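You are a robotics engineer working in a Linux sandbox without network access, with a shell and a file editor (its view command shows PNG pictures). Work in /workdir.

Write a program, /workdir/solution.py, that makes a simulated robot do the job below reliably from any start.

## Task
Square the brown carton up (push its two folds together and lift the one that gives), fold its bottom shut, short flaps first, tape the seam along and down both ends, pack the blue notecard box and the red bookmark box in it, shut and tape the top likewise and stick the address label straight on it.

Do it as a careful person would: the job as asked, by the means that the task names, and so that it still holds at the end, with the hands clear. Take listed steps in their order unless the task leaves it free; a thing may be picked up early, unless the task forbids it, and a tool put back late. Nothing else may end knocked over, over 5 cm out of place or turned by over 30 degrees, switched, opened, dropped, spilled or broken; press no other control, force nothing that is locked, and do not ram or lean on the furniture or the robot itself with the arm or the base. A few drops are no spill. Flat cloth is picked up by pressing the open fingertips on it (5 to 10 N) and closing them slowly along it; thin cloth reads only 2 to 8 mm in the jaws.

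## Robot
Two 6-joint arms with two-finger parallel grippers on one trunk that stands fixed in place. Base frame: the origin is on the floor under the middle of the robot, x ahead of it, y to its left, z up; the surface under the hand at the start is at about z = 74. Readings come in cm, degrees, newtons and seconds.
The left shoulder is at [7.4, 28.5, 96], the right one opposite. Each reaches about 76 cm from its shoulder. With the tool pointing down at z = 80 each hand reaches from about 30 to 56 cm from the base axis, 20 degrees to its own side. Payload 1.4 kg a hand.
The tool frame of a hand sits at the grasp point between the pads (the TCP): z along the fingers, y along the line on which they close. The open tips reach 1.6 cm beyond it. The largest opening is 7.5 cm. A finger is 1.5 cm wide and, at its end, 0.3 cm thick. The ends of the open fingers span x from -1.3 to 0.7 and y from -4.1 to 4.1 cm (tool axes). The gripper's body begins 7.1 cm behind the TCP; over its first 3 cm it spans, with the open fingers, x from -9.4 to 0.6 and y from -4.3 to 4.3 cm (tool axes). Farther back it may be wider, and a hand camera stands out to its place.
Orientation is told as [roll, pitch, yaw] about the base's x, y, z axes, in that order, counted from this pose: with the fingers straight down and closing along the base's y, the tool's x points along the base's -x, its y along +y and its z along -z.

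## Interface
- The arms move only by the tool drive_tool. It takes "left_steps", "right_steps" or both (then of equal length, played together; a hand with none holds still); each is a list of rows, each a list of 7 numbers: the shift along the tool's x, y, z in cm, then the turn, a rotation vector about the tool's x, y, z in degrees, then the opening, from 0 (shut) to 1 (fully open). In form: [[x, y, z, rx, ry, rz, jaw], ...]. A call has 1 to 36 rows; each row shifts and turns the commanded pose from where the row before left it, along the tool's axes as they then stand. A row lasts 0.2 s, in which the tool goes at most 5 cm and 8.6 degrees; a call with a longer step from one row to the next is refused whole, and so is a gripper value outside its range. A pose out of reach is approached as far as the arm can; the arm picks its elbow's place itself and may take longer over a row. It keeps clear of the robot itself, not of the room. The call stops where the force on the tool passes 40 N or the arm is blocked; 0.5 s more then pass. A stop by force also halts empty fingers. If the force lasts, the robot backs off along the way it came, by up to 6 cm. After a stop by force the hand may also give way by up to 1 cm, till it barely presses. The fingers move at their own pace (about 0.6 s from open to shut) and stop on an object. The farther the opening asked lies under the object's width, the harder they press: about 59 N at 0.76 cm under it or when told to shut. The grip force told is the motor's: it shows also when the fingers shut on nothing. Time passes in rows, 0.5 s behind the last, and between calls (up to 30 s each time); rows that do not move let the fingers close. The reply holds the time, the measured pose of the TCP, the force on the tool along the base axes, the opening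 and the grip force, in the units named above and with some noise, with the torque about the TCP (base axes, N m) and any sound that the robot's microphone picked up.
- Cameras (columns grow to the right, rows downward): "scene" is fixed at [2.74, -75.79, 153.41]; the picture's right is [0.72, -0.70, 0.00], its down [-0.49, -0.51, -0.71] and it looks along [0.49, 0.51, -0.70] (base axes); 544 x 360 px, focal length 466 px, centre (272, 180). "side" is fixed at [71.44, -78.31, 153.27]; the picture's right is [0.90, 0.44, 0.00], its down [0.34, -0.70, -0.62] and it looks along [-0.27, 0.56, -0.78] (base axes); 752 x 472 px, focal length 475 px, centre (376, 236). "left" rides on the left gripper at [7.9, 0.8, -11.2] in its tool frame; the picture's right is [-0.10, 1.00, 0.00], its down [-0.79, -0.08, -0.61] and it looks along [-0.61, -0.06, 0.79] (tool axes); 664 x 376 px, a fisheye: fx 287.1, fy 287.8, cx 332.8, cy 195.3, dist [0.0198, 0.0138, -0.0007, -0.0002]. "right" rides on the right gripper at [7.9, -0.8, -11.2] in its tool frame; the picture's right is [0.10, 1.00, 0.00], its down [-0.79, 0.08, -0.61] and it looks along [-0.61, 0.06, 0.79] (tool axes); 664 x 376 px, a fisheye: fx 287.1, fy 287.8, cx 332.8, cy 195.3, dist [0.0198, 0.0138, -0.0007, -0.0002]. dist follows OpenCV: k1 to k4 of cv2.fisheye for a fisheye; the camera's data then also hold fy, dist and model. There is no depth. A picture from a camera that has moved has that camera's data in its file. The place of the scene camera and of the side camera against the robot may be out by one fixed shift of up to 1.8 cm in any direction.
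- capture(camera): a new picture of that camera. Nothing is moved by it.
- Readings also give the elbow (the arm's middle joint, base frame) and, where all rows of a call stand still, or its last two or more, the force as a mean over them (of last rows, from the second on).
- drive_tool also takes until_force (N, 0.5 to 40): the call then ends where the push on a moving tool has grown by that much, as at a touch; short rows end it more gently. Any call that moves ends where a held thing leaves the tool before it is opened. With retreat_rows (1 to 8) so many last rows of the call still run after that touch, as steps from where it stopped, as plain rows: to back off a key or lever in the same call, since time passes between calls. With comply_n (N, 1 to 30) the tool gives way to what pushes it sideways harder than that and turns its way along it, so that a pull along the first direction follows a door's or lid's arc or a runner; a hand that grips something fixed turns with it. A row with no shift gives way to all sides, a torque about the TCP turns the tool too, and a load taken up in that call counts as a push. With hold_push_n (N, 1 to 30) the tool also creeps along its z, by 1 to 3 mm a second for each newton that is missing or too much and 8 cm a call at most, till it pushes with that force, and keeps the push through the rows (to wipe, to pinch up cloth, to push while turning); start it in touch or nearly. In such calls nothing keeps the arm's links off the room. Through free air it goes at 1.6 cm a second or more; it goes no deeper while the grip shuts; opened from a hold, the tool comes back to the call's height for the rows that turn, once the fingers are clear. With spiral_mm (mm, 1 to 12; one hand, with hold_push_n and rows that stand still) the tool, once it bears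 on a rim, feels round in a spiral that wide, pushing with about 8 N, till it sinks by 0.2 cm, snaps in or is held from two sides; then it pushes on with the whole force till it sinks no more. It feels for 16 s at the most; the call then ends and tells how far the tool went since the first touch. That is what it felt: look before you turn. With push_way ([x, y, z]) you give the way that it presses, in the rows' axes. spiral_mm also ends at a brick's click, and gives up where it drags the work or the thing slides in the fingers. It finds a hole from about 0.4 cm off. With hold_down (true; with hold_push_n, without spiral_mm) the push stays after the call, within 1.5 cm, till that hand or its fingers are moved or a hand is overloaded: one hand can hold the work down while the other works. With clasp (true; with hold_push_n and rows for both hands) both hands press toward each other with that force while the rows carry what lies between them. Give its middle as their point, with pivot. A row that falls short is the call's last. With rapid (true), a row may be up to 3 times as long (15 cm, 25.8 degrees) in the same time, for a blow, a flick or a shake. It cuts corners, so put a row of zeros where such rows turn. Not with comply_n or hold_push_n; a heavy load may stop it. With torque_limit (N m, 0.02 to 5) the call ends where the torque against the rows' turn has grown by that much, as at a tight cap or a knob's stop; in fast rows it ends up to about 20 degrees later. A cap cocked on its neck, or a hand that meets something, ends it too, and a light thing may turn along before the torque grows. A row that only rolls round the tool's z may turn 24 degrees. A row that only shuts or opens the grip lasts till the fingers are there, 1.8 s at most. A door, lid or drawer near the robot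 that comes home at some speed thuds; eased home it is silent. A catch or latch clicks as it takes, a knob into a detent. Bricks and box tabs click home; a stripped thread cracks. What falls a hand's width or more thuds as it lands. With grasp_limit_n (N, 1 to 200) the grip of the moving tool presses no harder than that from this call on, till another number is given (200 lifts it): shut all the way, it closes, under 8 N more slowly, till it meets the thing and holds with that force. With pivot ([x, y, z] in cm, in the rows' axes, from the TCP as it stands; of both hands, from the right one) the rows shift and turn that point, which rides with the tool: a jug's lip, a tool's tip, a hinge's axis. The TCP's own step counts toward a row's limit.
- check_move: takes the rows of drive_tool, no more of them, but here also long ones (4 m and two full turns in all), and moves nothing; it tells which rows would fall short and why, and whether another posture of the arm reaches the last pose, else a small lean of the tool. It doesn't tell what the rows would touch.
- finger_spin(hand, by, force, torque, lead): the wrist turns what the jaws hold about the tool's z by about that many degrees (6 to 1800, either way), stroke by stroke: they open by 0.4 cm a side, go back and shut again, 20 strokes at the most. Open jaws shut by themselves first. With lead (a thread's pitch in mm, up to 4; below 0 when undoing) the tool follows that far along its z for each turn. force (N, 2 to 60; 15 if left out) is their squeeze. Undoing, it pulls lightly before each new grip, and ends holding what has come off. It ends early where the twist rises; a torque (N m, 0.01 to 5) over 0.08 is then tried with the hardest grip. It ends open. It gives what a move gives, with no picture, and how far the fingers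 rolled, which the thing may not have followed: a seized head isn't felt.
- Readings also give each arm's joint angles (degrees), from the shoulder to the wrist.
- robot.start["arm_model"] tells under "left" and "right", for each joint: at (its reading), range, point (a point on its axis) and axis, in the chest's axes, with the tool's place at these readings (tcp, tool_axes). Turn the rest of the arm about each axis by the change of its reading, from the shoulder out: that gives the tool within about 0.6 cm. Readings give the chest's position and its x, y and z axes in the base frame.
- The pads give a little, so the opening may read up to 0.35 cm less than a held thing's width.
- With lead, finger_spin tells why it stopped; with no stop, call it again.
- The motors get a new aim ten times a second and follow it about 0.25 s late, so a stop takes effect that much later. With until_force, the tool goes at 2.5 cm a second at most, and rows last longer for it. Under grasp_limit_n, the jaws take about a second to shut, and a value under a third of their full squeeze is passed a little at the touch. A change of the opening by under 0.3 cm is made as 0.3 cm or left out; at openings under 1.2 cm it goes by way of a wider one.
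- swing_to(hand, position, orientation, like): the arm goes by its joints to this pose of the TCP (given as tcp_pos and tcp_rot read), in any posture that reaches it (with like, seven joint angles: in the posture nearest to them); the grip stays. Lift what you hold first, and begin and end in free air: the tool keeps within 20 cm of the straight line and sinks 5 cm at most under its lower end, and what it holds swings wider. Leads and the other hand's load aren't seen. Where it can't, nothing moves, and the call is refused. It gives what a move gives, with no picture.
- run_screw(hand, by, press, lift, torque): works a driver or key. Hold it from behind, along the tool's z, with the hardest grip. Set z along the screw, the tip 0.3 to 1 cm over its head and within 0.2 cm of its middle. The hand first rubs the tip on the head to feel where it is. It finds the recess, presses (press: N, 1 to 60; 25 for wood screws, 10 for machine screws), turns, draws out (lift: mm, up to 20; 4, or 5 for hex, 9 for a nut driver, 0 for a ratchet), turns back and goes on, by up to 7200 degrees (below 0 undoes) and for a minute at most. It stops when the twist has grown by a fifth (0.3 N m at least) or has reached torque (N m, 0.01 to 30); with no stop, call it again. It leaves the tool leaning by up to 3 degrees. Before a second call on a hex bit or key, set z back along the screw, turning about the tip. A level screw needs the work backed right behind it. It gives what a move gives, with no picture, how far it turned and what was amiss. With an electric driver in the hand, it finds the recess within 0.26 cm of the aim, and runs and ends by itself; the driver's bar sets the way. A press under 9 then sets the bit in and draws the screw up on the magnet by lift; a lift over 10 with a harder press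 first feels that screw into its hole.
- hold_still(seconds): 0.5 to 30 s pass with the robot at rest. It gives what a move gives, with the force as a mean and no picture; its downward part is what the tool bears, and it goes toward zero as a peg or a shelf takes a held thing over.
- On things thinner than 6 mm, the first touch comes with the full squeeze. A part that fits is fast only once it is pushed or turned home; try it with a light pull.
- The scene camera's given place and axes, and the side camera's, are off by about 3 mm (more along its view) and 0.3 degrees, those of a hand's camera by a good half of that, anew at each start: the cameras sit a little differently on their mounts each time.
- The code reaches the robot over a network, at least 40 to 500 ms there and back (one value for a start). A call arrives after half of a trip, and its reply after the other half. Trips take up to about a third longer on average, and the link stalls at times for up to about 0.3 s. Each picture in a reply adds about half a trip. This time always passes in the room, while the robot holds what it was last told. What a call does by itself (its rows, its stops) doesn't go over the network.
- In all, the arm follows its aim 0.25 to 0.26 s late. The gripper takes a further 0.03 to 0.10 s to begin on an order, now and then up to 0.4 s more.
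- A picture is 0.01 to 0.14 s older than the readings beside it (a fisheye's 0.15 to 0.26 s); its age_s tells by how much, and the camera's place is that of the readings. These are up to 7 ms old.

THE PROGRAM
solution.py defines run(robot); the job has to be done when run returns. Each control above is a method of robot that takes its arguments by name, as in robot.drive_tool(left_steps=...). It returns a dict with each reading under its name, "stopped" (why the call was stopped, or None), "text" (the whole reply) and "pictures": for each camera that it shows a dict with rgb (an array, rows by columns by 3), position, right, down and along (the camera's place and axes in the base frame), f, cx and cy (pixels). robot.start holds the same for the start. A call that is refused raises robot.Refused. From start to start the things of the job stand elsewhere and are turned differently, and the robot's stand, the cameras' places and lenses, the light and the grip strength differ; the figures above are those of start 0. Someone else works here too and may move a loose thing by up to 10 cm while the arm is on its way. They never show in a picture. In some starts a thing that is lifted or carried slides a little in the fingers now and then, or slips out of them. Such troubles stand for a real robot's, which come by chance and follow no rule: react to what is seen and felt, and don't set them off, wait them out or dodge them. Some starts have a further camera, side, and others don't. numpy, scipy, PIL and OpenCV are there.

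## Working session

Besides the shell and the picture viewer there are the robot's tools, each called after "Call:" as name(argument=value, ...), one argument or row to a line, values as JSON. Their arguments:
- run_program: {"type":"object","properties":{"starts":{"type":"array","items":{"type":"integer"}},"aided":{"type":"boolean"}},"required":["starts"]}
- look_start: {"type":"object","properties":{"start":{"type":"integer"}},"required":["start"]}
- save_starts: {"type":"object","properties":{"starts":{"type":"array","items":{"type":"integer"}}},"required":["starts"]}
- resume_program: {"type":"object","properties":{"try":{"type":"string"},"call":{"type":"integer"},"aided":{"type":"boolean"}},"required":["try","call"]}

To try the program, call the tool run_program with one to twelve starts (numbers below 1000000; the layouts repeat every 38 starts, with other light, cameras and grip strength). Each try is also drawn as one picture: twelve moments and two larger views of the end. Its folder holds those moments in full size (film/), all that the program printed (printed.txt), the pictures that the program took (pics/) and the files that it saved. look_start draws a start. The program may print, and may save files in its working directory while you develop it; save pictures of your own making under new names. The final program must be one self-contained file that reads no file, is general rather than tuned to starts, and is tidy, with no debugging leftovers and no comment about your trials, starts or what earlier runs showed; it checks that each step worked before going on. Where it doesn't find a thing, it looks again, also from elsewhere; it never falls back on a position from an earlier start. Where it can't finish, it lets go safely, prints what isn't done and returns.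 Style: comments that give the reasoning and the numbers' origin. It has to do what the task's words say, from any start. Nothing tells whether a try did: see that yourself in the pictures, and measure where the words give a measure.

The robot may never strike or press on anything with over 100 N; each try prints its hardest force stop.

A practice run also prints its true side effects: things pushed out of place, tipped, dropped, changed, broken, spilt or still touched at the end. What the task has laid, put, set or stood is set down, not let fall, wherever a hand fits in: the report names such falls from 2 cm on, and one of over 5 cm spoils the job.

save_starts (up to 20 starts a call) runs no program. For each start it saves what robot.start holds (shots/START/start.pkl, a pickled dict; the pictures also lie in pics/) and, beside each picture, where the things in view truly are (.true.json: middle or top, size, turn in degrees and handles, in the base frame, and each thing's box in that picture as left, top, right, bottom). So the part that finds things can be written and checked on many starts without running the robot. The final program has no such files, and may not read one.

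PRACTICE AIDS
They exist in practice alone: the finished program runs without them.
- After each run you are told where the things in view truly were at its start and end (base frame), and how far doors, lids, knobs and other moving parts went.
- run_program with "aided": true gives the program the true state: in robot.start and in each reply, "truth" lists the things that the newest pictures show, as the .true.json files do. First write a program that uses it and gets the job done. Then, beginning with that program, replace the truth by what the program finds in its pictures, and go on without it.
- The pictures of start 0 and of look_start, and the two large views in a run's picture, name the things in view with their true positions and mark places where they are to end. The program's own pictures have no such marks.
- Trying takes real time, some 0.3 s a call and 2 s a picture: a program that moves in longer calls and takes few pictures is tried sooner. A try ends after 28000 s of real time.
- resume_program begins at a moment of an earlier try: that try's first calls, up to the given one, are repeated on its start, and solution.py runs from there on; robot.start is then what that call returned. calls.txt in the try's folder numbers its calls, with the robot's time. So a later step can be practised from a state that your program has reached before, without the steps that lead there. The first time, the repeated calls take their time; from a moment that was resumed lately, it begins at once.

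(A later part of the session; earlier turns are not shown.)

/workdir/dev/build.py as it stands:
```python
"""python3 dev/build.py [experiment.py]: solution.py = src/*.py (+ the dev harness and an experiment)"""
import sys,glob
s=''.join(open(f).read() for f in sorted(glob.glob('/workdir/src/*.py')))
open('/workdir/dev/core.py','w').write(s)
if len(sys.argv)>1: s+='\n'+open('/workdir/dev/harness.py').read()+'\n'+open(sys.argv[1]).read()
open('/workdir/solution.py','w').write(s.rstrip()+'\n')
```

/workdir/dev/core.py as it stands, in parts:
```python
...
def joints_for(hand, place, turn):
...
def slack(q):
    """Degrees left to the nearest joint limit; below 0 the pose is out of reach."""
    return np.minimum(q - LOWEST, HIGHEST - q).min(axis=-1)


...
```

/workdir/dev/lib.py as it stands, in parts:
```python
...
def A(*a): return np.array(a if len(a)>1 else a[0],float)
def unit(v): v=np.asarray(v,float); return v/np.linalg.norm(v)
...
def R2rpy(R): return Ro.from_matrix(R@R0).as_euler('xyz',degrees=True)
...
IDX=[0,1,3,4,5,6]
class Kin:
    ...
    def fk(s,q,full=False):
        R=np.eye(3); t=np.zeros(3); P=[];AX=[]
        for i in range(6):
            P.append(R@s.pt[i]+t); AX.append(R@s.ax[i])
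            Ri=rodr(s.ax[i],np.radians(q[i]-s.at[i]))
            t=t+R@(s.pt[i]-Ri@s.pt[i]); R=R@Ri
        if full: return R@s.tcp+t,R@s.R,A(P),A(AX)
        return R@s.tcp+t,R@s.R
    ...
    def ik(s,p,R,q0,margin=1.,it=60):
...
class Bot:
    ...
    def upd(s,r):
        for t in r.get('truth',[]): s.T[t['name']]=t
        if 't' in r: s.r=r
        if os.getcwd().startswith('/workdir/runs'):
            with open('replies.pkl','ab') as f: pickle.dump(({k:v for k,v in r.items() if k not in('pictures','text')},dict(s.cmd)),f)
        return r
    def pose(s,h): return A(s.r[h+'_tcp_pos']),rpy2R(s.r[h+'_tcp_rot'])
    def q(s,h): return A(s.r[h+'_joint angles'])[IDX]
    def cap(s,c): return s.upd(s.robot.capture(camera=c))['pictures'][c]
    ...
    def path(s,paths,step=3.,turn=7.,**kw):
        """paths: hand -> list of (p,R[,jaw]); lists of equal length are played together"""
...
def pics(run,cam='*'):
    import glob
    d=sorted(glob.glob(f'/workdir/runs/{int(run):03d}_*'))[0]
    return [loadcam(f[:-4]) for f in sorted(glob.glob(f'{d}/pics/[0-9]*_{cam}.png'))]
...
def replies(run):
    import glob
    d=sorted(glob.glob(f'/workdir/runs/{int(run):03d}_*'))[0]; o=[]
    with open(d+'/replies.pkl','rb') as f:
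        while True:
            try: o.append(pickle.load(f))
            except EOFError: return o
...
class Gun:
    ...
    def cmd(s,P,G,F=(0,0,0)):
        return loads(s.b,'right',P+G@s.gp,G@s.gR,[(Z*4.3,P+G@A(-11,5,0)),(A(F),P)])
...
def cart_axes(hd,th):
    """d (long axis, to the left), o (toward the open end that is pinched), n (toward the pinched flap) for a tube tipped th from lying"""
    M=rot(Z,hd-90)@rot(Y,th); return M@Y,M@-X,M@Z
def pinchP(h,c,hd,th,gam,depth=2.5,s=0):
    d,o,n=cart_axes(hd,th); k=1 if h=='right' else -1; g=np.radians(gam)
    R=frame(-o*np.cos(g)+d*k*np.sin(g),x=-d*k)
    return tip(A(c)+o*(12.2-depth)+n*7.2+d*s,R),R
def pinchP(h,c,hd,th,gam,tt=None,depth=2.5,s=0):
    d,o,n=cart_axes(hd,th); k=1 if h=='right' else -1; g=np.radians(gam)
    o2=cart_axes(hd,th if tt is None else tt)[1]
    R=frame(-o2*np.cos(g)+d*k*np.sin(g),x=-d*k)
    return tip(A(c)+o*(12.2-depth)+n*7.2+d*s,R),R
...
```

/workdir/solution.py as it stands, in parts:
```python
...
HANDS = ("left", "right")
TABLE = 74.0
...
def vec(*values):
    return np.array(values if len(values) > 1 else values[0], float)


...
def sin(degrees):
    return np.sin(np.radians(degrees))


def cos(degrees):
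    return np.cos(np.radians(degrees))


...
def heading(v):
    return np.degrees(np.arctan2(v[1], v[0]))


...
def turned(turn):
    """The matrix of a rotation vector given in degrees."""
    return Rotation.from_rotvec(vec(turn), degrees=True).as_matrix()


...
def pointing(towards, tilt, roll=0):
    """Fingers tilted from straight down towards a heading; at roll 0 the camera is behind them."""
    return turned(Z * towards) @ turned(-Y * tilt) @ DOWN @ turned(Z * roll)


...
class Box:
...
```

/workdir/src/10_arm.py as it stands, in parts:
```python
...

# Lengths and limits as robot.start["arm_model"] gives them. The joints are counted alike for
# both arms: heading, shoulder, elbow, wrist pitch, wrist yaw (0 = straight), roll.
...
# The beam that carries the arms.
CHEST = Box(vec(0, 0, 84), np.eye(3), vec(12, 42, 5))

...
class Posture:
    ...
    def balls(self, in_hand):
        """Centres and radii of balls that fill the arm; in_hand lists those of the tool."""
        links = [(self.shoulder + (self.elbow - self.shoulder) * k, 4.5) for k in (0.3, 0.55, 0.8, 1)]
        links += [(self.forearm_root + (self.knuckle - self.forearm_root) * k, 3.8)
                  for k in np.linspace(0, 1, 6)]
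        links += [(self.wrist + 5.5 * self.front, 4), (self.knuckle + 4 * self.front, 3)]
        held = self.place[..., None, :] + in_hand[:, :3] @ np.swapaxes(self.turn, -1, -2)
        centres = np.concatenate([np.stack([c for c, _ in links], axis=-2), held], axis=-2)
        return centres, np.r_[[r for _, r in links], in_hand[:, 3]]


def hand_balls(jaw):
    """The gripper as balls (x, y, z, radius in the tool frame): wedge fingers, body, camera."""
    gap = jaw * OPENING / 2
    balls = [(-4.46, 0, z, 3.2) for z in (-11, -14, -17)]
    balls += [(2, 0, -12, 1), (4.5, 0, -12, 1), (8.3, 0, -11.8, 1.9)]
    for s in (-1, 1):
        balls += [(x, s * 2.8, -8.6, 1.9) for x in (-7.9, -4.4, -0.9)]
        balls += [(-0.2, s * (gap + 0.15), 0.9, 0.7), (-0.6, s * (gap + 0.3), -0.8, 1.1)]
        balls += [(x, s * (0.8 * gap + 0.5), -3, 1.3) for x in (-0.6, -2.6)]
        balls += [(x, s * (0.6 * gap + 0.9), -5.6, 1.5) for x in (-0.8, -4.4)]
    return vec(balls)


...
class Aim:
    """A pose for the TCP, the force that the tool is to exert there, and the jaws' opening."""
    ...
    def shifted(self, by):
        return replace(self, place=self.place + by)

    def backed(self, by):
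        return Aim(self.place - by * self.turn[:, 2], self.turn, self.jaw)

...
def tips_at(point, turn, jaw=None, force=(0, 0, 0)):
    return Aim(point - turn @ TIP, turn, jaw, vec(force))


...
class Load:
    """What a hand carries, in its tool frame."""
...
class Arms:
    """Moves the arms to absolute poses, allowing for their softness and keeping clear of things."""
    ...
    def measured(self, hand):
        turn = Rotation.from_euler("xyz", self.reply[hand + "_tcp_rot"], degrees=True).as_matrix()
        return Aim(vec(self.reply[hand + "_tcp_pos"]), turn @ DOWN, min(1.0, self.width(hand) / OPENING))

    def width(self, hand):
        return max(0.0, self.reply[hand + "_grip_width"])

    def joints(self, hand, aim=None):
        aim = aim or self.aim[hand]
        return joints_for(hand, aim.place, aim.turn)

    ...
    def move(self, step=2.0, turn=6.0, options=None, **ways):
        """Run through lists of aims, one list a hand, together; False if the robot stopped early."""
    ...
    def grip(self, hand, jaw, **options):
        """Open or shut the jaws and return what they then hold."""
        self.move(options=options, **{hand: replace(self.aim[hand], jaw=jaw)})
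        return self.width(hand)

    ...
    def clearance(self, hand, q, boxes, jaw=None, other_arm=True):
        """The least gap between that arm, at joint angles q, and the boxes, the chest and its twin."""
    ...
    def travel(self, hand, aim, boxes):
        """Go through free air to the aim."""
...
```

```bash
cd /workdir && python3 - <<'E'
s=open('src/10_arm.py').read()
s=s.replace("CHEST = Box(vec(0, 0, 84), np.eye(3), vec(12, 42, 5))","CHEST = Box(vec(0, 0, 84), np.eye(3), vec(16, 45, 5))")
s=s.replace("(self.wrist + 5.5 * self.front, 4)","(self.wrist + 6 * self.front, 4.3)")
s=s.replace("[(2, 0, -12, 1), (4.5, 0, -12, 1), (8.3, 0, -11.8, 1.9)]","[(2, 0, -12.5, 1), (4.5, 0, -12.5, 1), (8.3, 0, -12.6, 2.1)]")
open('src/10_arm.py','w').write(s)
E
cat > dev/harness.py <<'E'
# ================= dev harness (never part of the final program) =================
import sys,os,glob,pickle,copy
sys.path.insert(0,'/workdir/dev')
import lib
np.set_printoptions(precision=2,suppress=True,linewidth=170)
LIVE=os.getcwd().startswith('/workdir/runs')
def _plain(a): return {h:(v.place,v.turn,v.jaw,v.force,v.contact) for h,v in a.items()}
class Spy:
    def __init__(s,robot):
        s.robot=robot; s.start=robot.start; s.Refused=robot.Refused; s.T={}; s.arms=None; s.r=robot.start; s.note(robot.start)
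    def note(s,r):
        for t in r.get('truth',[]) or []: s.T[t['name']]=t
        if 't' in r: s.r=r
        if LIVE:
            st={} if s.arms is None else {'aim':_plain(s.arms.aim),'command':_plain(s.arms.command),'load':{h:(l.weight,l.centre,l.balls) for h,l in s.arms.load.items()}}
            with open('replies.pkl','ab') as f: pickle.dump(({k:v for k,v in r.items() if k not in('pictures','text')},st),f)
        if r.get('stopped'): print('   STOP',r['stopped'])
        if r.get('sound'): print('   SOUND',r['sound'])
        for k in r:
            if 'short' in k: print('   SHORT',k,r[k])
        return r
    def __getattr__(s,n):
        return lambda **kw:s.note(getattr(s.robot,n)(**kw))
def begin(robot,run=None,jaw=None):
    global S,ARMS
    if LIVE: sys.stdout=open('log.txt','w',buffering=1)
    S=Spy(robot); ARMS=a=Arms(S); S.arms=a
    if run is not None:
        t=robot.start['t']; rs=lib.replies(run)
        m=[c for r,c in rs if r.get('t') is not None and abs(r['t']-t)<0.06 and c]
        c=m[-1] if m else rs[-1][1]
        if not m: print('no state at that time')
        if 'aim' in c:
            a.load={h:Load(*v) for h,v in c['load'].items()}
            if not robot.start.get('stopped'):
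                a.aim={h:Aim(*v) for h,v in c['aim'].items()}; a.command={h:Aim(*v) for h,v in c['command'].items()}
        else:
            a.aim={h:Aim(*c[h],j) for h,j in zip(HANDS,jaw)}; a.command=dict(a.aim)
    return a
def cap(*cs):
    for c in cs: p=S.capture(camera=c)['pictures'][c]
    return p
def f1(v): return '['+' '.join(f'{x:.1f}' for x in v)+']'
def tframe():
    """truth: centre, long axis d (right->left wall), n (front->back), u (top->bottom)"""
    g=lambda n:vec(S.T['brown carton '+n]['centre'])
    L,R=g('left wall'),g('right wall'); c=(L+R)/2
    return c,unit(L-R),unit(g('back wall')-c),-unit(S.T['brown carton back wall']['axis'])
def st(tag='',hands=HANDS,carton=True):
    o=tag
    if carton:
        c,d,n,u=tframe(); g=lambda n:f"{S.T['brown carton '+n]['now']:.0f}"
        o+=f" c{f1(c)} hd{heading(d):.0f} dz{d[2]:.2f} th{np.degrees(np.arctan2(u[2],-u@np.cross(d,Z))):.0f} sh{g('left wall')} B:"+','.join(g(w+' bottom flap') for w in('left','right','front','back'))+' T:'+','.join(g(w+' top flap') for w in('left','right','front','back'))
    for h in([hands] if isinstance(hands,str) else hands):
        m=ARMS.measured(h)
        o+=f" {h[0].upper()}{f1(m.tip)} e{f1(m.tip-ARMS.aim[h].tip)} F{f1(S.r[h+'_wrist_force'])} w{S.r[h+'_grip_width']:.1f}"
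    print(o)
def things(skip=()):
    """truth boxes of everything but the carton, and the table"""
    o=[Box(vec(60,0,TABLE-5),np.eye(3),vec(42,120,5))]
    for n,t in S.T.items():
        if n in skip or 'carton' in n and n!='carton leaflet' or 'size' not in t or 'centre' not in t: continue
        if n=='carton leaflet': continue
        o.append(Box(vec(t['centre']),turned(Z*t['yaw']),vec(t['size'])/2+(0,0,.05)))
    return o
def tube():
    c,d,n,u=tframe(); n=unit(np.cross(u,d)); return Box(c,np.c_[d,n,u],vec(10.9,7.6,12.2))
E
cat > dev/mock.py <<'E'
"""kinematic dry run of solution.py: python3 dev/mock.py START | python3 dev/mock.py rRUN[:idx] | rRUN@t"""
import sys,glob,runpy; sys.path.insert(0,'/workdir/dev')
from lib import *
import lib
class Refused(Exception): pass
class Mock:
    Refused=Refused
    def __init__(s,arg):
        run=arg.startswith('r')
        st=pickle.load(open(f'/workdir/shots/{0 if run else int(arg)%38}/start.pkl','rb'))
        s.kin={h:Kin(st['arm_model'][h]) for h in('left','right')}; s.pics=st['pictures']; cmd=None
        if run:
            a=arg[1:].replace('@',':').split(':'); rs=[(r,c) for r,c in replies(a[0]) if 't' in r]
            if '@' in arg: r,cmd=min(rs,key=lambda x:abs(x[0]['t']-float(a[1])))
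            else: r,cmd=rs[int(a[1]) if len(a)>1 else -1]
            st={**st,**r}
        else: st['truth']=[t for f in glob.glob(f'/workdir/shots/{int(arg)%38}/pics/*.true.json') for t in json.load(open(f))['things']]
        s.start=st; s.r=dict(st); s.q={h:A(st[h+'_joint angles'])[IDX] for h in s.kin}; s.n=0; s.rows=0
        s.cmd={h:s.kin[h].fk(s.q[h]) for h in s.kin}
        if cmd: s.cmd={h:cmd.get('command',cmd)[h][:2] for h in s.kin}
    def rep(s):
        s.n+=1; s.r=dict(s.r); s.r['t']+=1
        for h in s.kin:
            p,R=s.kin[h].fk(s.q[h]); s.r[h+'_tcp_pos']=list(p); s.r[h+'_tcp_rot']=list(R2rpy(R)); s.r[h+'_joint angles']=list(np.insert(s.q[h],2,0))
        s.r['pictures']={}; s.r['stopped']=None; return s.r
    def drive_tool(s,left_steps=None,right_steps=None,rapid=False,**kw):
        s.rows+=len(left_steps or right_steps)
        for h,rows in(('left',left_steps),('right',right_steps)):
            if rows is None: continue
            assert 1<=len(rows)<=36
            p,R=s.cmd[h]
            for r in rows:
                r=A(r); assert np.linalg.norm(r[:3])<=5*(3 if rapid else 1) and np.linalg.norm(r[3:6])<=8.6*(3 if rapid else 1) and 0<=r[6]<=1,r
                p=p+R@r[:3]; R=R@Ro.from_rotvec(r[3:6],degrees=True).as_matrix()
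                s.q[h],e=s.kin[h].ik(p,R,s.q[h],0)
                if e>0.3: print('MOCK short',h,p,s.q[h],file=sys.stderr)
            s.r[h+'_grip_width']=7.5*r[6]; s.cmd[h]=(p,R)
        return s.rep()
    def hold_still(s,seconds): return s.rep()
    def capture(s,camera): return {'pictures':{camera:s.pics[camera]},'stopped':None}
if __name__=='__main__':
    os.makedirs('/tmp/mock',exist_ok=True); os.chdir('/tmp/mock')
    m=Mock(sys.argv[1])
    if '-v' not in sys.argv: sys.stdout=open('/tmp/mock/out.txt','w')
    runpy.run_path('/workdir/solution.py',run_name='sol')['run'](m); print('mock ok',m.n,'calls',m.rows,'rows',file=sys.stderr)
E
mkdir -p x; cat > x/e.py <<'E'
def pinch(h,c,hd,th,gam,tt,depth=2.5):
    return Aim(*lib.pinchP(h,c,hd,th,gam,tt,depth))
def run(robot):
    a=begin(robot,25,(0,0)); h='left'; st('',h)
    W=things()+[tube()]
    a.travel('right',Aim(vec(36,-38,100),pointing(0,20)),W)
    c0=vec(45.75,-1.6,81.6); hd0=98; c1=vec(43,-14,86.2); hd1=100
    p=pinch(h,c0,hd0,0,55,20); o=lib.cart_axes(hd0,0)[1]
    pre=replace(p.shifted(o*5.5+Z*1.5),jaw=.5)
    print(a.clearance(h,a.joints(h,pre),W,.5),a.clearance(h,a.joints(h,pre),[],.5),a.clearance(h,a.joints(h,p),[],.5))
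    a.travel(h,pre,W); st('pre',h); a.move(left=p); st('at',h); a.grip(h,0); st('shut',h); cap('side')
    for k in np.linspace(0,1,7)[1:]:
        th=k*90; c=c0+(c1-c0)*k; c[2]=75.5+12.2*sin(th)+7.4*cos(th)
        a.move(left=pinch(h,c,hd0+(hd1-hd0)*k,th,55,20+k*68),turn=5); st(f'{k:.1f}',h)
    cap('side')
    a.move(left=pinch(h,c1-Z*.3,hd1,90,55,88),step=1); st('down',h)
    a.grip(h,.5); a.move(left=a.aim[h].backed(6)); st('free',h); cap('side')
E
python3 dev/build.py x/e.py && time python3 dev/mock.py r25:1 -v | head -5
```

```text
 c[45.7 -1.0 81.6] hd98 dz0.00 th-180 sh85 B:0,0,0,0 T:0,-0,0,0 L[42.7 16.8 90.0] e[-0.1 0.0 -0.1] F[0.4 0.2 -0.7] w0.0
1.4734121925010468 1.4734121925010468 2.4091286121692086
pre c[45.7 -1.0 81.6] hd98 dz0.00 th-180 sh85 B:0,0,0,0 T:0,-0,0,0 L[30.7 -3.7 90.3] e[-0.0 0.0 0.0] F[0.4 0.2 -0.7] w3.8
at c[45.7 -1.0 81.6] hd98 dz0.00 th-180 sh85 B:0,0,0,0 T:0,-0,0,0 L[36.1 -2.9 88.8] e[-0.0 0.0 0.0] F[0.4 0.2 -0.7] w3.8
shut c[45.7 -1.0 81.6] hd98 dz0.00 th-180 sh85 B:0,0,0,0 T:0,-0,0,0 L[36.1 -2.9 88.8] e[-0.0 0.0 0.0] F[0.4 0.2 -0.7] w0.0mock ok 13 calls 74 rows

real	0m1.145s
user	0m1.078s
sys	0m0.098s
```

```bash
cd /workdir && sed -i 's/np.arctan2(u\[2\],-u@np.cross(d,Z))/np.arctan2(-u[2],u@np.cross(d,Z))/; s/u (top->bottom)/u (bottom->top)/' dev/harness.py && python3 dev/build.py x/e.py && python3 dev/mock.py r25:1
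```

```text
mock ok 13 calls 74 rows
```

Call:
resume_program(
  try="025_start21",
  call=52,
  aided=true,
)

```text
start 21: the program ran to its end; ended at 86 s after 16 calls; force stops 0; side effects: none; picture: runs/032_start21/film.png
truly, at the start (base frame, cm): brown carton middle [46.4, -8.5, 74.2], turned -83.0 degrees; blue notecard box middle [51.0, 19.8, 75.6], turned 103.0 degrees; brown carton inside top [42.2, -9.0, 81.6], turned -83.0 degrees; red bookmark box middle [39.8, 17.4, 75.3], turned -173.0 degrees; address label middle [67.8, 4.6, 81.5], turned -98.0 degrees; brown carton front bottom flap middle [38.0, -9.6, 74.2], turned to 0.0 degrees (shut 90.0, open 0.0); brown carton left bottom flap middle [37.9, -6.3, 74.8], turned to 0.0 degrees (shut 90.0, open 0.0); brown carton back bottom flap middle [39.8, -24.0, 75.1], turned to 0.0 degrees (shut 90.0, open 0.0); brown carton right bottom flap middle [40.6, -27.1, 74.4], turned to -0.0 degrees (shut 90.0, open 0.0); brown carton left wall middle [46.0, -5.3, 74.8], turned to 2.0 degrees (shut 90.0, open 0.0); brown carton back wall middle [48.3, -22.9, 75.1], turned to 178.0 degrees (shut 90.0, open 0.0); brown carton right wall middle [48.7, -26.1, 74.4], turned to 2.0 degrees (shut 90.0, open 0.0); brown carton left top flap middle [54.0, -4.2, 74.8], turned to 0.0 degrees (shut 90.0, open 0.0); brown carton front top flap middle [54.9, -7.4, 74.2], turned to 0.0 degrees (shut 90.0, open 0.0); brown carton back top flap middle [56.7, -21.8, 75.1], turned to 0.0 degrees (shut 90.0, open 0.0); brown carton right top flap middle [56.7, -25.1, 74.4], turned to -0.0 degrees (shut 90.0, open 0.0)
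truly, at the end (base frame, cm): brown carton middle [35.9, -11.4, 86.1], turned -80.0 degrees; blue notecard box middle [51.0, 19.8, 75.6], turned 103.0 degrees; brown carton inside top [43.2, -10.1, 90.4], turned -80.0 degrees; red bookmark box middle [39.5, 18.3, 75.3], turned -172.0 degrees; address label middle [67.8, 4.6, 81.5], turned -98.0 degrees; brown carton back bottom flap middle [50.6, -13.0, 94.7], turned to 0.8 degrees (shut 90.0, open 0.0); brown carton left bottom flap middle [41.6, -1.6, 94.3], turned to 0.0 degrees (shut 90.0, open 0.0); brown carton front bottom flap middle [35.9, -11.4, 94.7], turned to 0.1 degrees (shut 90.0, open 0.0); brown carton back wall middle [50.7, -13.0, 86.1], turned to 106.2 degrees (shut 90.0, open 0.0); brown carton left wall middle [41.6, -1.6, 86.1], turned to 73.8 degrees (shut 90.0, open 0.0); brown carton right bottom flap middle [45.0, -22.7, 94.3], turned to 0.0 degrees (shut 90.0, open 0.0); brown carton right wall middle [45.1, -22.7, 86.1], turned to 73.8 degrees (shut 90.0, open 0.0); brown carton back top flap middle [50.7, -13.0, 77.6], turned to 0.3 degrees (shut 90.0, open 0.0); brown carton left top flap middle [41.6, -1.6, 78.0], turned to 0.0 degrees (shut 90.0, open 0.0); brown carton front top flap middle [36.0, -11.4, 77.6], turned to 1.3 degrees (shut 90.0, open 0.0); brown carton right top flap middle [45.0, -22.7, 78.0], turned to -0.0 degrees (shut 90.0, open 0.0)
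truly, parts that move: brown carton front bottom flap turns from 90 (shut) to 0 (open) degrees: 0 at the start, 0 to 0.1 on the way, 0.1 at the end; brown carton left bottom flap turns from 90 (shut) to 0 (open) degrees: 0 at the start, 0 to 0 on the way, 0 at the end; brown carton back bottom flap turns from 90 (shut) to 0 (open) degrees: 0 at the start, -12 to 4.5 on the way, 0.8 at the end; brown carton right bottom flap turns from 90 (shut) to 0 (open) degrees: -0 at the start, -0 to -0 on the way, 0 at the end; brown carton left wall turns from 90 (shut) to 0 (open) degrees: 2 at the start, 2 to 84.6 on the way, 73.8 at the end; brown carton back wall turns from 90 (shut) to 0 (open) degrees: 178 at the start, 95.4 to 178 on the way, 106.2 at the end; brown carton right wall turns from 90 (shut) to 0 (open) degrees: 2 at the start, 2 to 84.6 on the way, 73.8 at the end; brown carton left top flap turns from 90 (shut) to 0 (open) degrees: 0 at the start, 0 to 0 on the way, 0 at the end
```

```bash
cd /workdir && ./lg; ./vw $(ls runs | tail -1 | cut -c1-3) side 3 43 -8 88 36
```

```text
 c[45.7 -1.0 81.6] hd98 dz0.00 th0 sh85 B:0,0,0,0 T:0,-0,0,0 L[42.7 16.8 90.0] e[-0.1 0.0 -0.1] F[-0.5 -0.7 0.5] w0.0
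1.4734121925010468 1.4734121925010468 2.4091286121692086
pre c[45.7 -1.0 81.6] hd98 dz0.00 th0 sh85 B:0,0,0,0 T:0,-0,0,0 L[30.6 -3.8 90.5] e[-0.1 -0.0 0.2] F[-0.1 -1.4 -0.5] w3.8
at c[45.7 -1.0 81.6] hd98 dz0.00 th0 sh85 B:0,0,0,0 T:0,-0,0,0 L[36.0 -2.9 88.8] e[-0.1 0.1 0.0] F[-1.4 0.2 0.8] w3.8
shut c[45.5 -1.2 81.8] hd97 dz-0.00 th3 sh81 B:0,0,0,-12 T:0,-0,3,0 L[36.4 -3.3 90.6] e[0.3 -0.4 1.8] F[0.0 -0.2 0.9] w0.3
0.2 c[44.3 -2.2 84.9] hd98 dz0.01 th20 sh78 B:0,0,0,-7 T:0,-0,4,0 L[38.3 -4.6 95.7] e[0.4 0.2 0.4] F[0.2 0.4 -0.7] w0.3
0.3 c[43.0 -4.1 87.1] hd98 dz0.02 th37 sh76 B:0,0,0,-3 T:0,-0,3,0 L[40.1 -6.3 99.0] e[0.0 0.2 -0.1] F[-1.8 0.9 -0.7] w0.3
0.5 c[42.4 -5.8 88.2] hd98 dz0.03 th50 sh76 B:0,0,0,-2 T:0,-0,1,0 L[42.3 -7.7 100.6] e[-0.4 0.3 -0.7] F[-2.0 1.3 -1.2] w0.3
0.7 c[42.7 -8.1 88.8] hd99 dz0.03 th61 sh76 B:0,0,0,-2 T:0,-0,1,0 L[44.9 -9.5 101.2] e[-0.4 0.1 -0.6] F[0.4 -0.1 -1.5] w0.3
0.8 c[43.1 -10.1 88.0] hd99 dz0.02 th73 sh76 B:0,0,0,-2 T:0,-0,1,0 L[47.6 -11.1 99.9] e[-0.2 0.1 -0.6] F[-1.4 1.2 -1.2] w0.3
1.0 c[43.8 -12.1 86.8] hd99 dz0.00 th84 sh74 B:0,0,0,-1 T:0,-0,1,0 L[50.2 -12.7 97.6] e[0.1 0.1 0.2] F[-3.9 2.7 -1.7] w0.3
down c[43.4 -12.2 86.2] hd99 dz-0.00 th90 sh74 B:0,0,0,4 T:0,-0,1,0 L[50.4 -12.7 96.4] e[0.3 0.0 0.8] F[2.8 -1.6 4.0] w0.3
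free c[43.4 -12.2 86.1] hd99 dz0.00 th90 sh74 B:0,0,0,1 T:0,-0,1,0 L[49.2 -8.1 98.9] e[0.1 -0.2 -0.1] F[1.8 -0.7 0.1] w3.8
```

View /workdir/v/a.png

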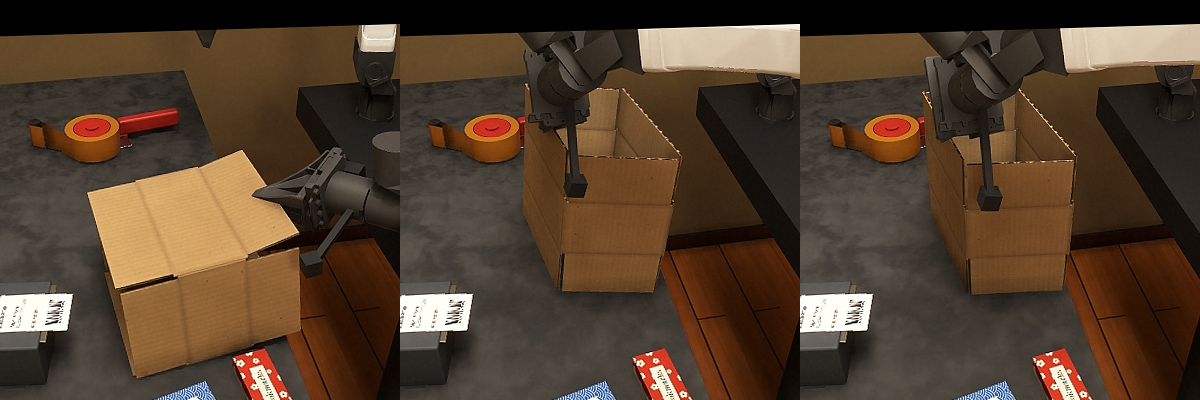

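```bash
cd /workdir && tail -3 runs/032_start21/calls.txt; cat > x/e.py <<'E'
def hinge(n):
    t=S.T['brown carton '+n]; return vec(t['pivot'])
def run(robot):
    a=begin(robot,32); st('')
    c,d,n,u=tframe(); W=things()+[Box(c,turned(Z*heading(d)),vec(12.8,7.6,12.2))]
    H={h:hinge(h+' bottom flap') for h in HANDS}; print(H,hinge('front bottom flap'),hinge('back bottom flap'))
    inn={}
    for h in HANDS:
        v=np.cross(vec(S.T[f'brown carton {h} bottom flap']['axis']),Z); inn[h]=v*np.sign(v@(c-H[h]))
    def on(h,phi,r=5.5,off=.6):
        i=inn[h]; t=np.interp(phi,[0,135],[50,28])
        return tips_at(H[h]+r*(i*sin(phi)+Z*cos(phi))+off*(Z*sin(phi)-i*cos(phi)),pointing(heading(i),t),0)
    a.move(left=a.aim['left'].shifted(Z*4))
    for h in HANDS: a.travel(h,on(h,0,off=4),W)
    st('pre')
    for phi in(0,20,45,70,90,70,45,20,70,90,110,125,135,145,110,90,70):
        a.move(step=1.5,**{h:on(h,phi) for h in HANDS}); st(f'{phi}')
        if phi in(45,135): cap('side')
    cap('side')
E
python3 dev/build.py x/e.py && python3 dev/mock.py r32
```

```text
66 84.3 s drive_tool
67 85.6 s drive_tool
68 85.7 s capturemock ok 20 calls 69 rows
```

Call:
resume_program(
  try="032_start21",
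  call=68,
  aided=true,
)

```text
start 21: the program ran to its end; ended at 114 s after 24 calls; force stops 0; side effects: order carton left bottom is still touched; order carton back bottom is still touched; picture: runs/033_start21/film.png
truly, at the start (base frame, cm): brown carton middle [46.4, -8.5, 74.2], turned -83.0 degrees; blue notecard box middle [51.0, 19.8, 75.6], turned 103.0 degrees; brown carton inside top [42.2, -9.0, 81.6], turned -83.0 degrees; red bookmark box middle [39.8, 17.4, 75.3], turned -173.0 degrees; address label middle [67.8, 4.6, 81.5], turned -98.0 degrees; brown carton front bottom flap middle [38.0, -9.6, 74.2], turned to 0.0 degrees (shut 90.0, open 0.0); brown carton left bottom flap middle [37.9, -6.3, 74.8], turned to 0.0 degrees (shut 90.0, open 0.0); brown carton back bottom flap middle [39.8, -24.0, 75.1], turned to 0.0 degrees (shut 90.0, open 0.0); brown carton right bottom flap middle [40.6, -27.1, 74.4], turned to -0.0 degrees (shut 90.0, open 0.0); brown carton left wall middle [46.0, -5.3, 74.8], turned to 2.0 degrees (shut 90.0, open 0.0); brown carton back wall middle [48.3, -22.9, 75.1], turned to 178.0 degrees (shut 90.0, open 0.0); brown carton right wall middle [48.7, -26.1, 74.4], turned to 2.0 degrees (shut 90.0, open 0.0); brown carton left top flap middle [54.0, -4.2, 74.8], turned to 0.0 degrees (shut 90.0, open 0.0); brown carton front top flap middle [54.9, -7.4, 74.2], turned to 0.0 degrees (shut 90.0, open 0.0); brown carton back top flap middle [56.7, -21.8, 75.1], turned to 0.0 degrees (shut 90.0, open 0.0); brown carton right top flap middle [56.7, -25.1, 74.4], turned to -0.0 degrees (shut 90.0, open 0.0)
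truly, at the end (base frame, cm): brown carton middle [41.6, -16.8, 86.7], turned 5.0 degrees; blue notecard box middle [51.0, 19.8, 75.6], turned 103.0 degrees; brown carton inside top [41.3, -9.6, 91.4], turned 5.0 degrees; red bookmark box middle [39.5, 18.3, 75.3], turned -172.0 degrees; address label middle [67.8, 4.6, 81.5], turned -98.0 degrees; brown carton front bottom flap middle [42.2, -17.2, 95.2], turned to 1.1 degrees (shut 90.0, open 0.0); brown carton left bottom flap middle [36.6, -12.6, 95.4], turned to 0.8 degrees (shut 90.0, open 0.0); brown carton left wall middle [36.1, -12.1, 87.3], turned to 41.5 degrees (shut 90.0, open 0.0); brown carton back bottom flap middle [52.2, -6.3, 95.2], turned to -1.4 degrees (shut 90.0, open 0.0); brown carton back wall middle [51.7, -5.9, 86.7], turned to 138.5 degrees (shut 90.0, open 0.0); brown carton right bottom flap middle [57.7, -11.0, 94.2], turned to 1.3 degrees (shut 90.0, open 0.0); brown carton front top flap middle [41.1, -16.3, 78.2], turned to -0.4 degrees (shut 90.0, open 0.0); brown carton left top flap middle [35.6, -11.6, 79.2], turned to 0.0 degrees (shut 90.0, open 0.0); brown carton right wall middle [57.2, -10.6, 86.1], turned to 41.5 degrees (shut 90.0, open 0.0); brown carton back top flap middle [51.1, -5.4, 78.2], turned to -0.4 degrees (shut 90.0, open 0.0); brown carton right top flap middle [56.7, -10.2, 78.0], turned to -0.0 degrees (shut 90.0, open 0.0)
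truly, parts that move: brown carton front bottom flap turns from 90 (shut) to 0 (open) degrees: 0 at the start, -1.9 to 1.1 on the way, 1.1 at the end; brown carton left bottom flap turns from 90 (shut) to 0 (open) degrees: 0 at the start, 0 to 3.4 on the way, 0.8 at the end; brown carton back bottom flap turns from 90 (shut) to 0 (open) degrees: 0 at the start, -12 to 4.5 on the way, -1.4 at the end; brown carton right bottom flap turns from 90 (shut) to 0 (open) degrees: -0 at the start, -0 to 3.4 on the way, 1.3 at the end; brown carton left wall turns from 90 (shut) to 0 (open) degrees: 2 at the start, 2 to 84.6 on the way, 41.5 at the end; brown carton back wall turns from 90 (shut) to 0 (open) degrees: 178 at the start, 95.4 to 178 on the way, 138.5 at the end; brown carton right wall turns from 90 (shut) to 0 (open) degrees: 2 at the start, 2 to 84.6 on the way, 41.5 at the end; brown carton left top flap turns from 90 (shut) to 0 (open) degrees: 0 at the start, 0 to 0 on the way, 0 at the end
```

```bash
cd /workdir && ./lg; ./vw $(ls runs | tail -1 | cut -c1-3) side 4 43 -12 92 36 325
```

```text
no state at that time
 c[43.4 -12.2 86.1] hd99 dz0.00 th90 sh74 B:0,0,0,1 T:0,-0,1,0 L[49.2 -8.1 98.9] e[0.1 -0.2 -0.1] F[0.2 -1.2 0.9] w3.8 R[36.6 -37.9 98.5] e[0.1 0.1 -0.0] F[0.2 0.2 0.9] w0.0
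{'left': array([41.6, -1.6, 90.6]), 'right': array([ 45. , -22.7,  90.6])} [ 35.9 -11.4  91. ] [ 50.7 -13.   91. ]
pre c[43.4 -12.2 86.1] hd99 dz0.00 th90 sh74 B:0,0,0,1 T:0,-0,1,0 L[42.0 2.5 96.3] e[-0.0 0.2 0.2] F[-0.3 -0.3 0.0] w0.0 R[44.4 -26.7 96.1] e[-0.1 -0.0 -0.0] F[-1.6 0.2 -0.5] w0.0
0 c[43.4 -12.2 86.1] hd99 dz0.00 th90 sh74 B:0,0,0,1 T:0,-0,1,0 L[41.6 -0.9 96.2] e[-0.1 0.1 0.1] F[-1.2 0.8 -0.6] w0.0 R[44.9 -23.4 95.9] e[-0.0 -0.1 -0.2] F[1.8 -0.4 0.7] w0.0
20 c[43.5 -12.3 86.1] hd117 dz0.00 th90 sh65 B:3,3,0,1 T:0,-0,1,0 L[41.5 -2.4 96.0] e[0.0 0.5 -0.0] F[-0.7 1.8 -0.4] w0.0 R[45.1 -21.9 95.7] e[0.0 -0.5 -0.3] F[1.0 -1.5 -1.0] w0.0
45 c[44.2 -12.3 86.1] hd139 dz0.00 th90 sh45 B:3,3,-0,-0 T:0,-0,1,0 L[41.2 -4.4 94.9] e[-0.1 0.6 -0.0] F[-3.7 3.0 -0.5] w0.0 R[45.5 -19.8 94.6] e[0.1 -0.5 -0.3] F[0.5 -0.9 1.2] w0.0
70 c[44.0 -12.5 86.1] hd149 dz0.00 th90 sh33 B:3,2,-1,-0 T:0,-0,1,0 L[41.0 -6.0 93.3] e[-0.1 0.5 0.3] F[-4.6 2.4 -0.9] w0.0 R[46.2 -18.2 93.9] e[0.6 -0.4 0.9] F[0.5 -2.0 1.7] w0.0
90 c[43.9 -12.6 86.1] hd151 dz0.00 th90 sh26 B:3,2,-2,-0 T:0,-0,1,-0 L[40.8 -6.8 91.9] e[-0.2 0.3 0.7] F[-4.3 3.6 1.1] w0.0 R[46.7 -17.5 92.4] e[1.1 -0.2 1.2] F[0.8 -1.8 1.2] w0.0
70 c[43.5 -12.5 86.2] hd148 dz0.00 th90 sh29 B:3,2,-1,-1 T:0,-0,1,-0 L[40.9 -6.2 92.3] e[-0.2 0.4 -0.7] F[0.4 -0.6 -0.2] w0.0 R[45.6 -18.0 93.0] e[0.1 -0.3 -0.1] F[-1.0 -0.2 -0.2] w0.0
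45 c[43.2 -12.2 86.3] hd149 dz0.01 th89 sh42 B:1,2,-1,-1 T:0,-0,1,-0 L[41.1 -4.8 94.7] e[-0.1 0.2 -0.2] F[1.6 0.0 0.5] w0.0 R[45.3 -19.3 94.5] e[-0.1 -0.1 -0.4] F[1.1 -0.4 -0.6] w0.0
20 c[43.2 -11.0 86.4] hd147 dz0.03 th89 sh54 B:1,2,-1,-1 T:0,-0,1,-0 L[41.2 -2.7 95.6] e[-0.2 0.2 -0.3] F[1.9 -0.6 0.7] w0.0 R[45.0 -21.3 96.0] e[-0.1 0.1 0.1] F[2.5 0.1 0.7] w0.0
70 c[44.5 -12.8 86.1] hd160 dz0.00 th90 sh35 B:1,1,1,-1 T:0,-0,1,-0 L[41.4 -6.7 94.4] e[0.3 -0.2 1.4] F[-1.6 1.6 1.4] w0.0 R[45.7 -18.0 93.5] e[0.1 -0.3 0.4] F[1.6 -0.8 1.6] w0.0
90 c[45.4 -12.9 86.1] hd167 dz0.00 th90 sh31 B:1,1,1,-1 T:0,-0,1,-0 L[41.1 -7.1 91.9] e[0.1 -0.0 0.7] F[-0.1 1.3 1.0] w0.0 R[45.8 -17.5 91.9] e[0.2 -0.2 0.7] F[0.8 -1.2 2.2] w0.0
110 c[46.1 -12.7 86.1] hd172 dz0.00 th90 sh26 B:0,1,1,-2 T:0,-0,1,-0 L[41.3 -7.0 90.7] e[0.3 -0.1 1.4] F[2.1 0.7 2.7] w0.0 R[45.6 -17.6 89.9] e[0.1 -0.2 0.7] F[0.2 -2.7 2.7] w0.0
125 c[46.3 -12.6 86.1] hd175 dz0.00 th90 sh24 B:0,1,1,-2 T:0,-0,1,-0 L[41.5 -6.6 89.8] e[0.4 -0.2 1.8] F[1.9 0.5 4.9] w0.0 R[45.9 -17.9 89.3] e[0.3 0.0 1.4] F[-0.6 -1.9 3.8] w0.0
135 c[46.3 -12.5 86.1] hd175 dz0.00 th90 sh23 B:0,1,1,-2 T:0,-0,1,-0 L[41.7 -6.6 89.7] e[0.6 -0.7 2.5] F[0.8 -0.3 7.2] w0.0 R[45.9 -18.1 89.0] e[0.4 0.3 1.8] F[-1.4 -1.9 3.9] w0.0
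145 c[46.3 -12.4 86.1] hd175 dz0.00 th90 sh22 B:0,1,1,-2 T:0,-0,-2,-1 L[41.9 -6.5 89.2] e[0.7 -1.2 2.8] F[-0.5 0.7 6.8] w0.0 R[45.8 -18.6 88.1] e[0.4 0.5 1.7] F[-0.6 -1.8 5.0] w0.0
110 c[46.8 -12.0 86.2] hd-175 dz-0.00 th91 sh26 B:0,1,1,-2 T:0,-0,-1,-0 L[41.2 -6.7 90.0] e[0.2 0.2 0.7] F[-4.0 4.0 0.3] w0.0 R[45.7 -17.7 89.4] e[0.2 -0.3 0.1] F[0.4 -1.2 0.4] w0.0
90 c[46.7 -11.9 86.2] hd-174 dz0.01 th89 sh30 B:1,1,1,-2 T:0,-0,-0,-0 L[40.8 -6.8 90.5] e[-0.2 0.2 -0.7] F[-0.7 1.1 0.9] w0.0 R[45.5 -17.3 90.9] e[-0.1 -0.1 -0.3] F[-1.1 -1.1 -0.5] w0.0
70 c[46.7 -11.3 86.7] hd-176 dz0.06 th86 sh42 B:1,1,1,-1 T:0,-0,-0,-0 L[40.8 -6.5 92.7] e[-0.2 -0.0 -0.3] F[3.6 -2.2 0.8] w0.0 R[45.4 -17.7 92.7] e[-0.1 0.0 -0.3] F[-1.3 0.2 -0.8] w0.0
```

```bash
cd /workdir && cat > /tmp/t.py <<'E'
import sys; sys.path.insert(0,'/workdir/dev')
from core import *
import lib
class R: start={f'{h}_tcp_pos':[28,s*28,96] for h,s in(('left',1),('right',-1))}|{f'{h}_tcp_rot':[0,0,0] for h in HANDS}|{f'{h}_grip_width':0 for h in HANDS}
a=Arms(R)
def ev(h,c,hd,th,g,tt):
    q=joints_for(h,*lib.pinchP(h,vec(c),hd,th,g,tt)); return slack(q),a.clearance(h,q,[],0,False)
for g in(30,45,55,65):
  for c,hd in(((45.7,-1.6),98),((46,-12),90),((50,-12),100),((50,-20),100)):
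    print(g,c,hd,'start',[f'{t}:%.0f/%.0f'%ev('right',(*c,81.6),hd,0,g,t) for t in(0,10,20,30)],'end',[f'{t}:%.0f'%ev('right',(c[0]-3,c[1],86.2),hd,90,g,t)[0] for t in(80,90)])
E
python3 /tmp/t.py
```

```text
30 (45.7, -1.6) 98 start ['0:-30/-4', '10:-7/0', '20:15/4', '30:20/6'] end ['80:19', '90:-5']
30 (46, -12) 90 start ['0:-50/-4', '10:-23/0', '20:2/4', '30:8/7'] end ['80:26', '90:6']
30 (50, -12) 100 start ['0:-43/-3', '10:-17/0', '20:7/5', '30:13/9'] end ['80:7', '90:-12']
30 (50, -20) 100 start ['0:-51/-4', '10:-19/1', '20:3/5', '30:11/10'] end ['80:5', '90:-18']
45 (45.7, -1.6) 98 start ['0:-35/-4', '10:-14/-0', '20:9/3', '30:15/7'] end ['80:32', '90:10']
45 (46, -12) 90 start ['0:-57/-4', '10:-33/-0', '20:-1/3', '30:4/7'] end ['80:34', '90:16']
45 (50, -12) 100 start ['0:-38/-1', '10:-13/1', '20:10/5', '30:15/9'] end ['80:10', '90:-13']
45 (50, -20) 100 start ['0:-38/-1', '10:-1/2', '20:12/7', '30:8/11'] end ['80:-2', '90:-22']
55 (45.7, -1.6) 98 start ['0:-34/-2', '10:-16/-0', '20:5/3', '30:15/6'] end ['80:37', '90:22']
55 (46, -12) 90 start ['0:-53/-4', '10:-32/-1', '20:-3/3', '30:4/6'] end ['80:35', '90:21']
55 (50, -12) 100 start ['0:-31/2', '10:-6/3', '20:14/6', '30:20/10'] end ['80:8', '90:-15']
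55 (50, -20) 100 start ['0:-29/2', '10:5/5', '20:-7/10', '30:-12/12'] end ['80:-13', '90:-26']
65 (45.7, -1.6) 98 start ['0:-30/0', '10:-15/1', '20:2/3', '30:17/6'] end ['80:27', '90:25']
65 (46, -12) 90 start ['0:-45/-3', '10:-26/-1', '20:-3/2', '30:7/5'] end ['80:24', '90:23']
65 (50, -12) 100 start ['0:-24/4', '10:5/6', '20:14/9', '30:12/12'] end ['80:2', '90:-19']
65 (50, -20) 100 start ['0:-14/11', '10:-37/12', '20:-58/12', '30:-54/13'] end ['80:-29', '90:-34']
```

```bash
cd /workdir && tail -8 runs/032_start21/calls.txt; echo; python3 - <<'E'
s=open('dev/harness.py').read()
s=s.replace("""        m=[c for r,c in rs if r.get('t') is not None and abs(r['t']-t)<0.06 and c]
        c=m[-1] if m else rs[-1][1]
        if not m: print('no state at that time')""","""        c=[c for r,c in rs if r.get('t') is not None and r['t']<t+0.06 and c][-1]""")
open('dev/harness.py','w').write(s)
E
cat > x/e.py <<'E'
def hinge(n):
    t=S.T['brown carton '+n]; return vec(t['pivot'])
def run(robot):
    a=begin(robot,32); st('')
    c,d,n,u=tframe(); W=things()+[Box(c,turned(Z*heading(d)),vec(12.8,7.6,12.2))]
    B=hinge('back bottom flap'); n=np.cross(d,Z)
    H=B-n*7.4-d*10.6-Z*.4
    R0=pointing(heading(n),25)
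    def on(phi,lean,jaw,r=5.2,side=0):
        R=turned(-n*lean)@R0
        return tips_at(H+r*(d*sin(phi)+Z*cos(phi))+side*(d*cos(lean)-Z*sin(lean)),R,jaw)
    a.travel('right',on(0,0,.8,10),W); st('pre'); a.move(right=on(0,0,.8)); st('in'); a.grip('right',0); st('shut'); cap('side')
    for phi in(15,30,40): a.move(right=on(phi,phi,0),turn=5); st(f'{phi}')
    cap('side')
    a.move(right=[on(40,40,.3,side=.9),on(40,30,.6,side=2),on(40,15,1,side=3.6)],step=1); st('open')
    for phi in(60,80,95,80,60,40,20,60,100,115,125,135,145,110,90,70):
        a.move(step=1.5,right=on(phi,np.interp(phi,[40,100],[15,-15]),1,side=3.6)); st(f'{phi}','right')
        if phi in(135,): cap('side')
    cap('side')
E
python3 dev/build.py x/e.py && python3 dev/mock.py r32@83.1
```

```text
61 79.5 s drive_tool
62 80.8 s drive_tool
63 82.0 s drive_tool
64 82.2 s capture
65 83.3 s drive_tool
66 84.3 s drive_tool
67 85.6 s drive_tool
68 85.7 s capture
mock ok 23 calls 58 rows
```

Call:
resume_program(
  try="032_start21",
  call=65,
  aided=true,
)

```text
start 21: the program ran to its end; ended at 110 s after 27 calls; force stops 0; side effects: order carton back bottom is still touched; picture: runs/034_start21/film.png
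truly, at the start (base frame, cm): brown carton middle [46.4, -8.5, 74.2], turned -83.0 degrees; blue notecard box middle [51.0, 19.8, 75.6], turned 103.0 degrees; brown carton inside top [42.2, -9.0, 81.6], turned -83.0 degrees; red bookmark box middle [39.8, 17.4, 75.3], turned -173.0 degrees; address label middle [67.8, 4.6, 81.5], turned -98.0 degrees; brown carton front bottom flap middle [38.0, -9.6, 74.2], turned to 0.0 degrees (shut 90.0, open 0.0); brown carton left bottom flap middle [37.9, -6.3, 74.8], turned to 0.0 degrees (shut 90.0, open 0.0); brown carton back bottom flap middle [39.8, -24.0, 75.1], turned to 0.0 degrees (shut 90.0, open 0.0); brown carton right bottom flap middle [40.6, -27.1, 74.4], turned to -0.0 degrees (shut 90.0, open 0.0); brown carton left wall middle [46.0, -5.3, 74.8], turned to 2.0 degrees (shut 90.0, open 0.0); brown carton back wall middle [48.3, -22.9, 75.1], turned to 178.0 degrees (shut 90.0, open 0.0); brown carton right wall middle [48.7, -26.1, 74.4], turned to 2.0 degrees (shut 90.0, open 0.0); brown carton left top flap middle [54.0, -4.2, 74.8], turned to 0.0 degrees (shut 90.0, open 0.0); brown carton front top flap middle [54.9, -7.4, 74.2], turned to 0.0 degrees (shut 90.0, open 0.0); brown carton back top flap middle [56.7, -21.8, 75.1], turned to 0.0 degrees (shut 90.0, open 0.0); brown carton right top flap middle [56.7, -25.1, 74.4], turned to -0.0 degrees (shut 90.0, open 0.0)
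truly, at the end (base frame, cm): brown carton middle [36.3, -12.9, 86.1], turned -79.0 degrees; blue notecard box middle [51.0, 19.8, 75.6], turned 103.0 degrees; brown carton inside top [43.6, -11.5, 90.4], turned -79.0 degrees; red bookmark box middle [39.5, 18.3, 75.3], turned -172.0 degrees; address label middle [67.8, 4.6, 81.5], turned -98.0 degrees; brown carton back bottom flap middle [50.8, -12.4, 94.6], turned to 4.2 degrees (shut 90.0, open 0.0); brown carton right bottom flap middle [45.6, -23.3, 94.3], turned to -2.4 degrees (shut 90.0, open 0.0); brown carton right wall middle [45.6, -23.1, 86.1], turned to 81.1 degrees (shut 90.0, open 0.0); brown carton front bottom flap middle [36.3, -12.9, 94.7], turned to 0.1 degrees (shut 90.0, open 0.0); brown carton back wall middle [51.1, -12.4, 86.1], turned to 98.9 degrees (shut 90.0, open 0.0); brown carton left bottom flap middle [41.8, -2.1, 94.3], turned to 0.0 degrees (shut 90.0, open 0.0); brown carton left wall middle [41.8, -2.1, 86.1], turned to 81.1 degrees (shut 90.0, open 0.0); brown carton right top flap middle [45.6, -23.1, 78.0], turned to -0.0 degrees (shut 90.0, open 0.0); brown carton back top flap middle [51.0, -12.4, 77.6], turned to 1.4 degrees (shut 90.0, open 0.0); brown carton front top flap middle [36.2, -12.9, 77.6], turned to -0.4 degrees (shut 90.0, open 0.0); brown carton left top flap middle [41.8, -2.1, 78.0], turned to 0.0 degrees (shut 90.0, open 0.0)
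truly, parts that move: brown carton front bottom flap turns from 90 (shut) to 0 (open) degrees: 0 at the start, 0 to 0.1 on the way, 0.1 at the end; brown carton left bottom flap turns from 90 (shut) to 0 (open) degrees: 0 at the start, 0 to 0 on the way, 0 at the end; brown carton back bottom flap turns from 90 (shut) to 0 (open) degrees: 0 at the start, -12 to 4.5 on the way, 4.2 at the end; brown carton right bottom flap turns from 90 (shut) to 0 (open) degrees: -0 at the start, -16.3 to 2.4 on the way, -2.4 at the end; brown carton left wall turns from 90 (shut) to 0 (open) degrees: 2 at the start, 2 to 85.6 on the way, 81.1 at the end; brown carton back wall turns from 90 (shut) to 0 (open) degrees: 178 at the start, 94.4 to 178 on the way, 98.9 at the end; brown carton right wall turns from 90 (shut) to 0 (open) degrees: 2 at the start, 2 to 85.6 on the way, 81.1 at the end; brown carton left top flap turns from 90 (shut) to 0 (open) degrees: 0 at the start, 0 to 0 on the way, 0 at the end
```

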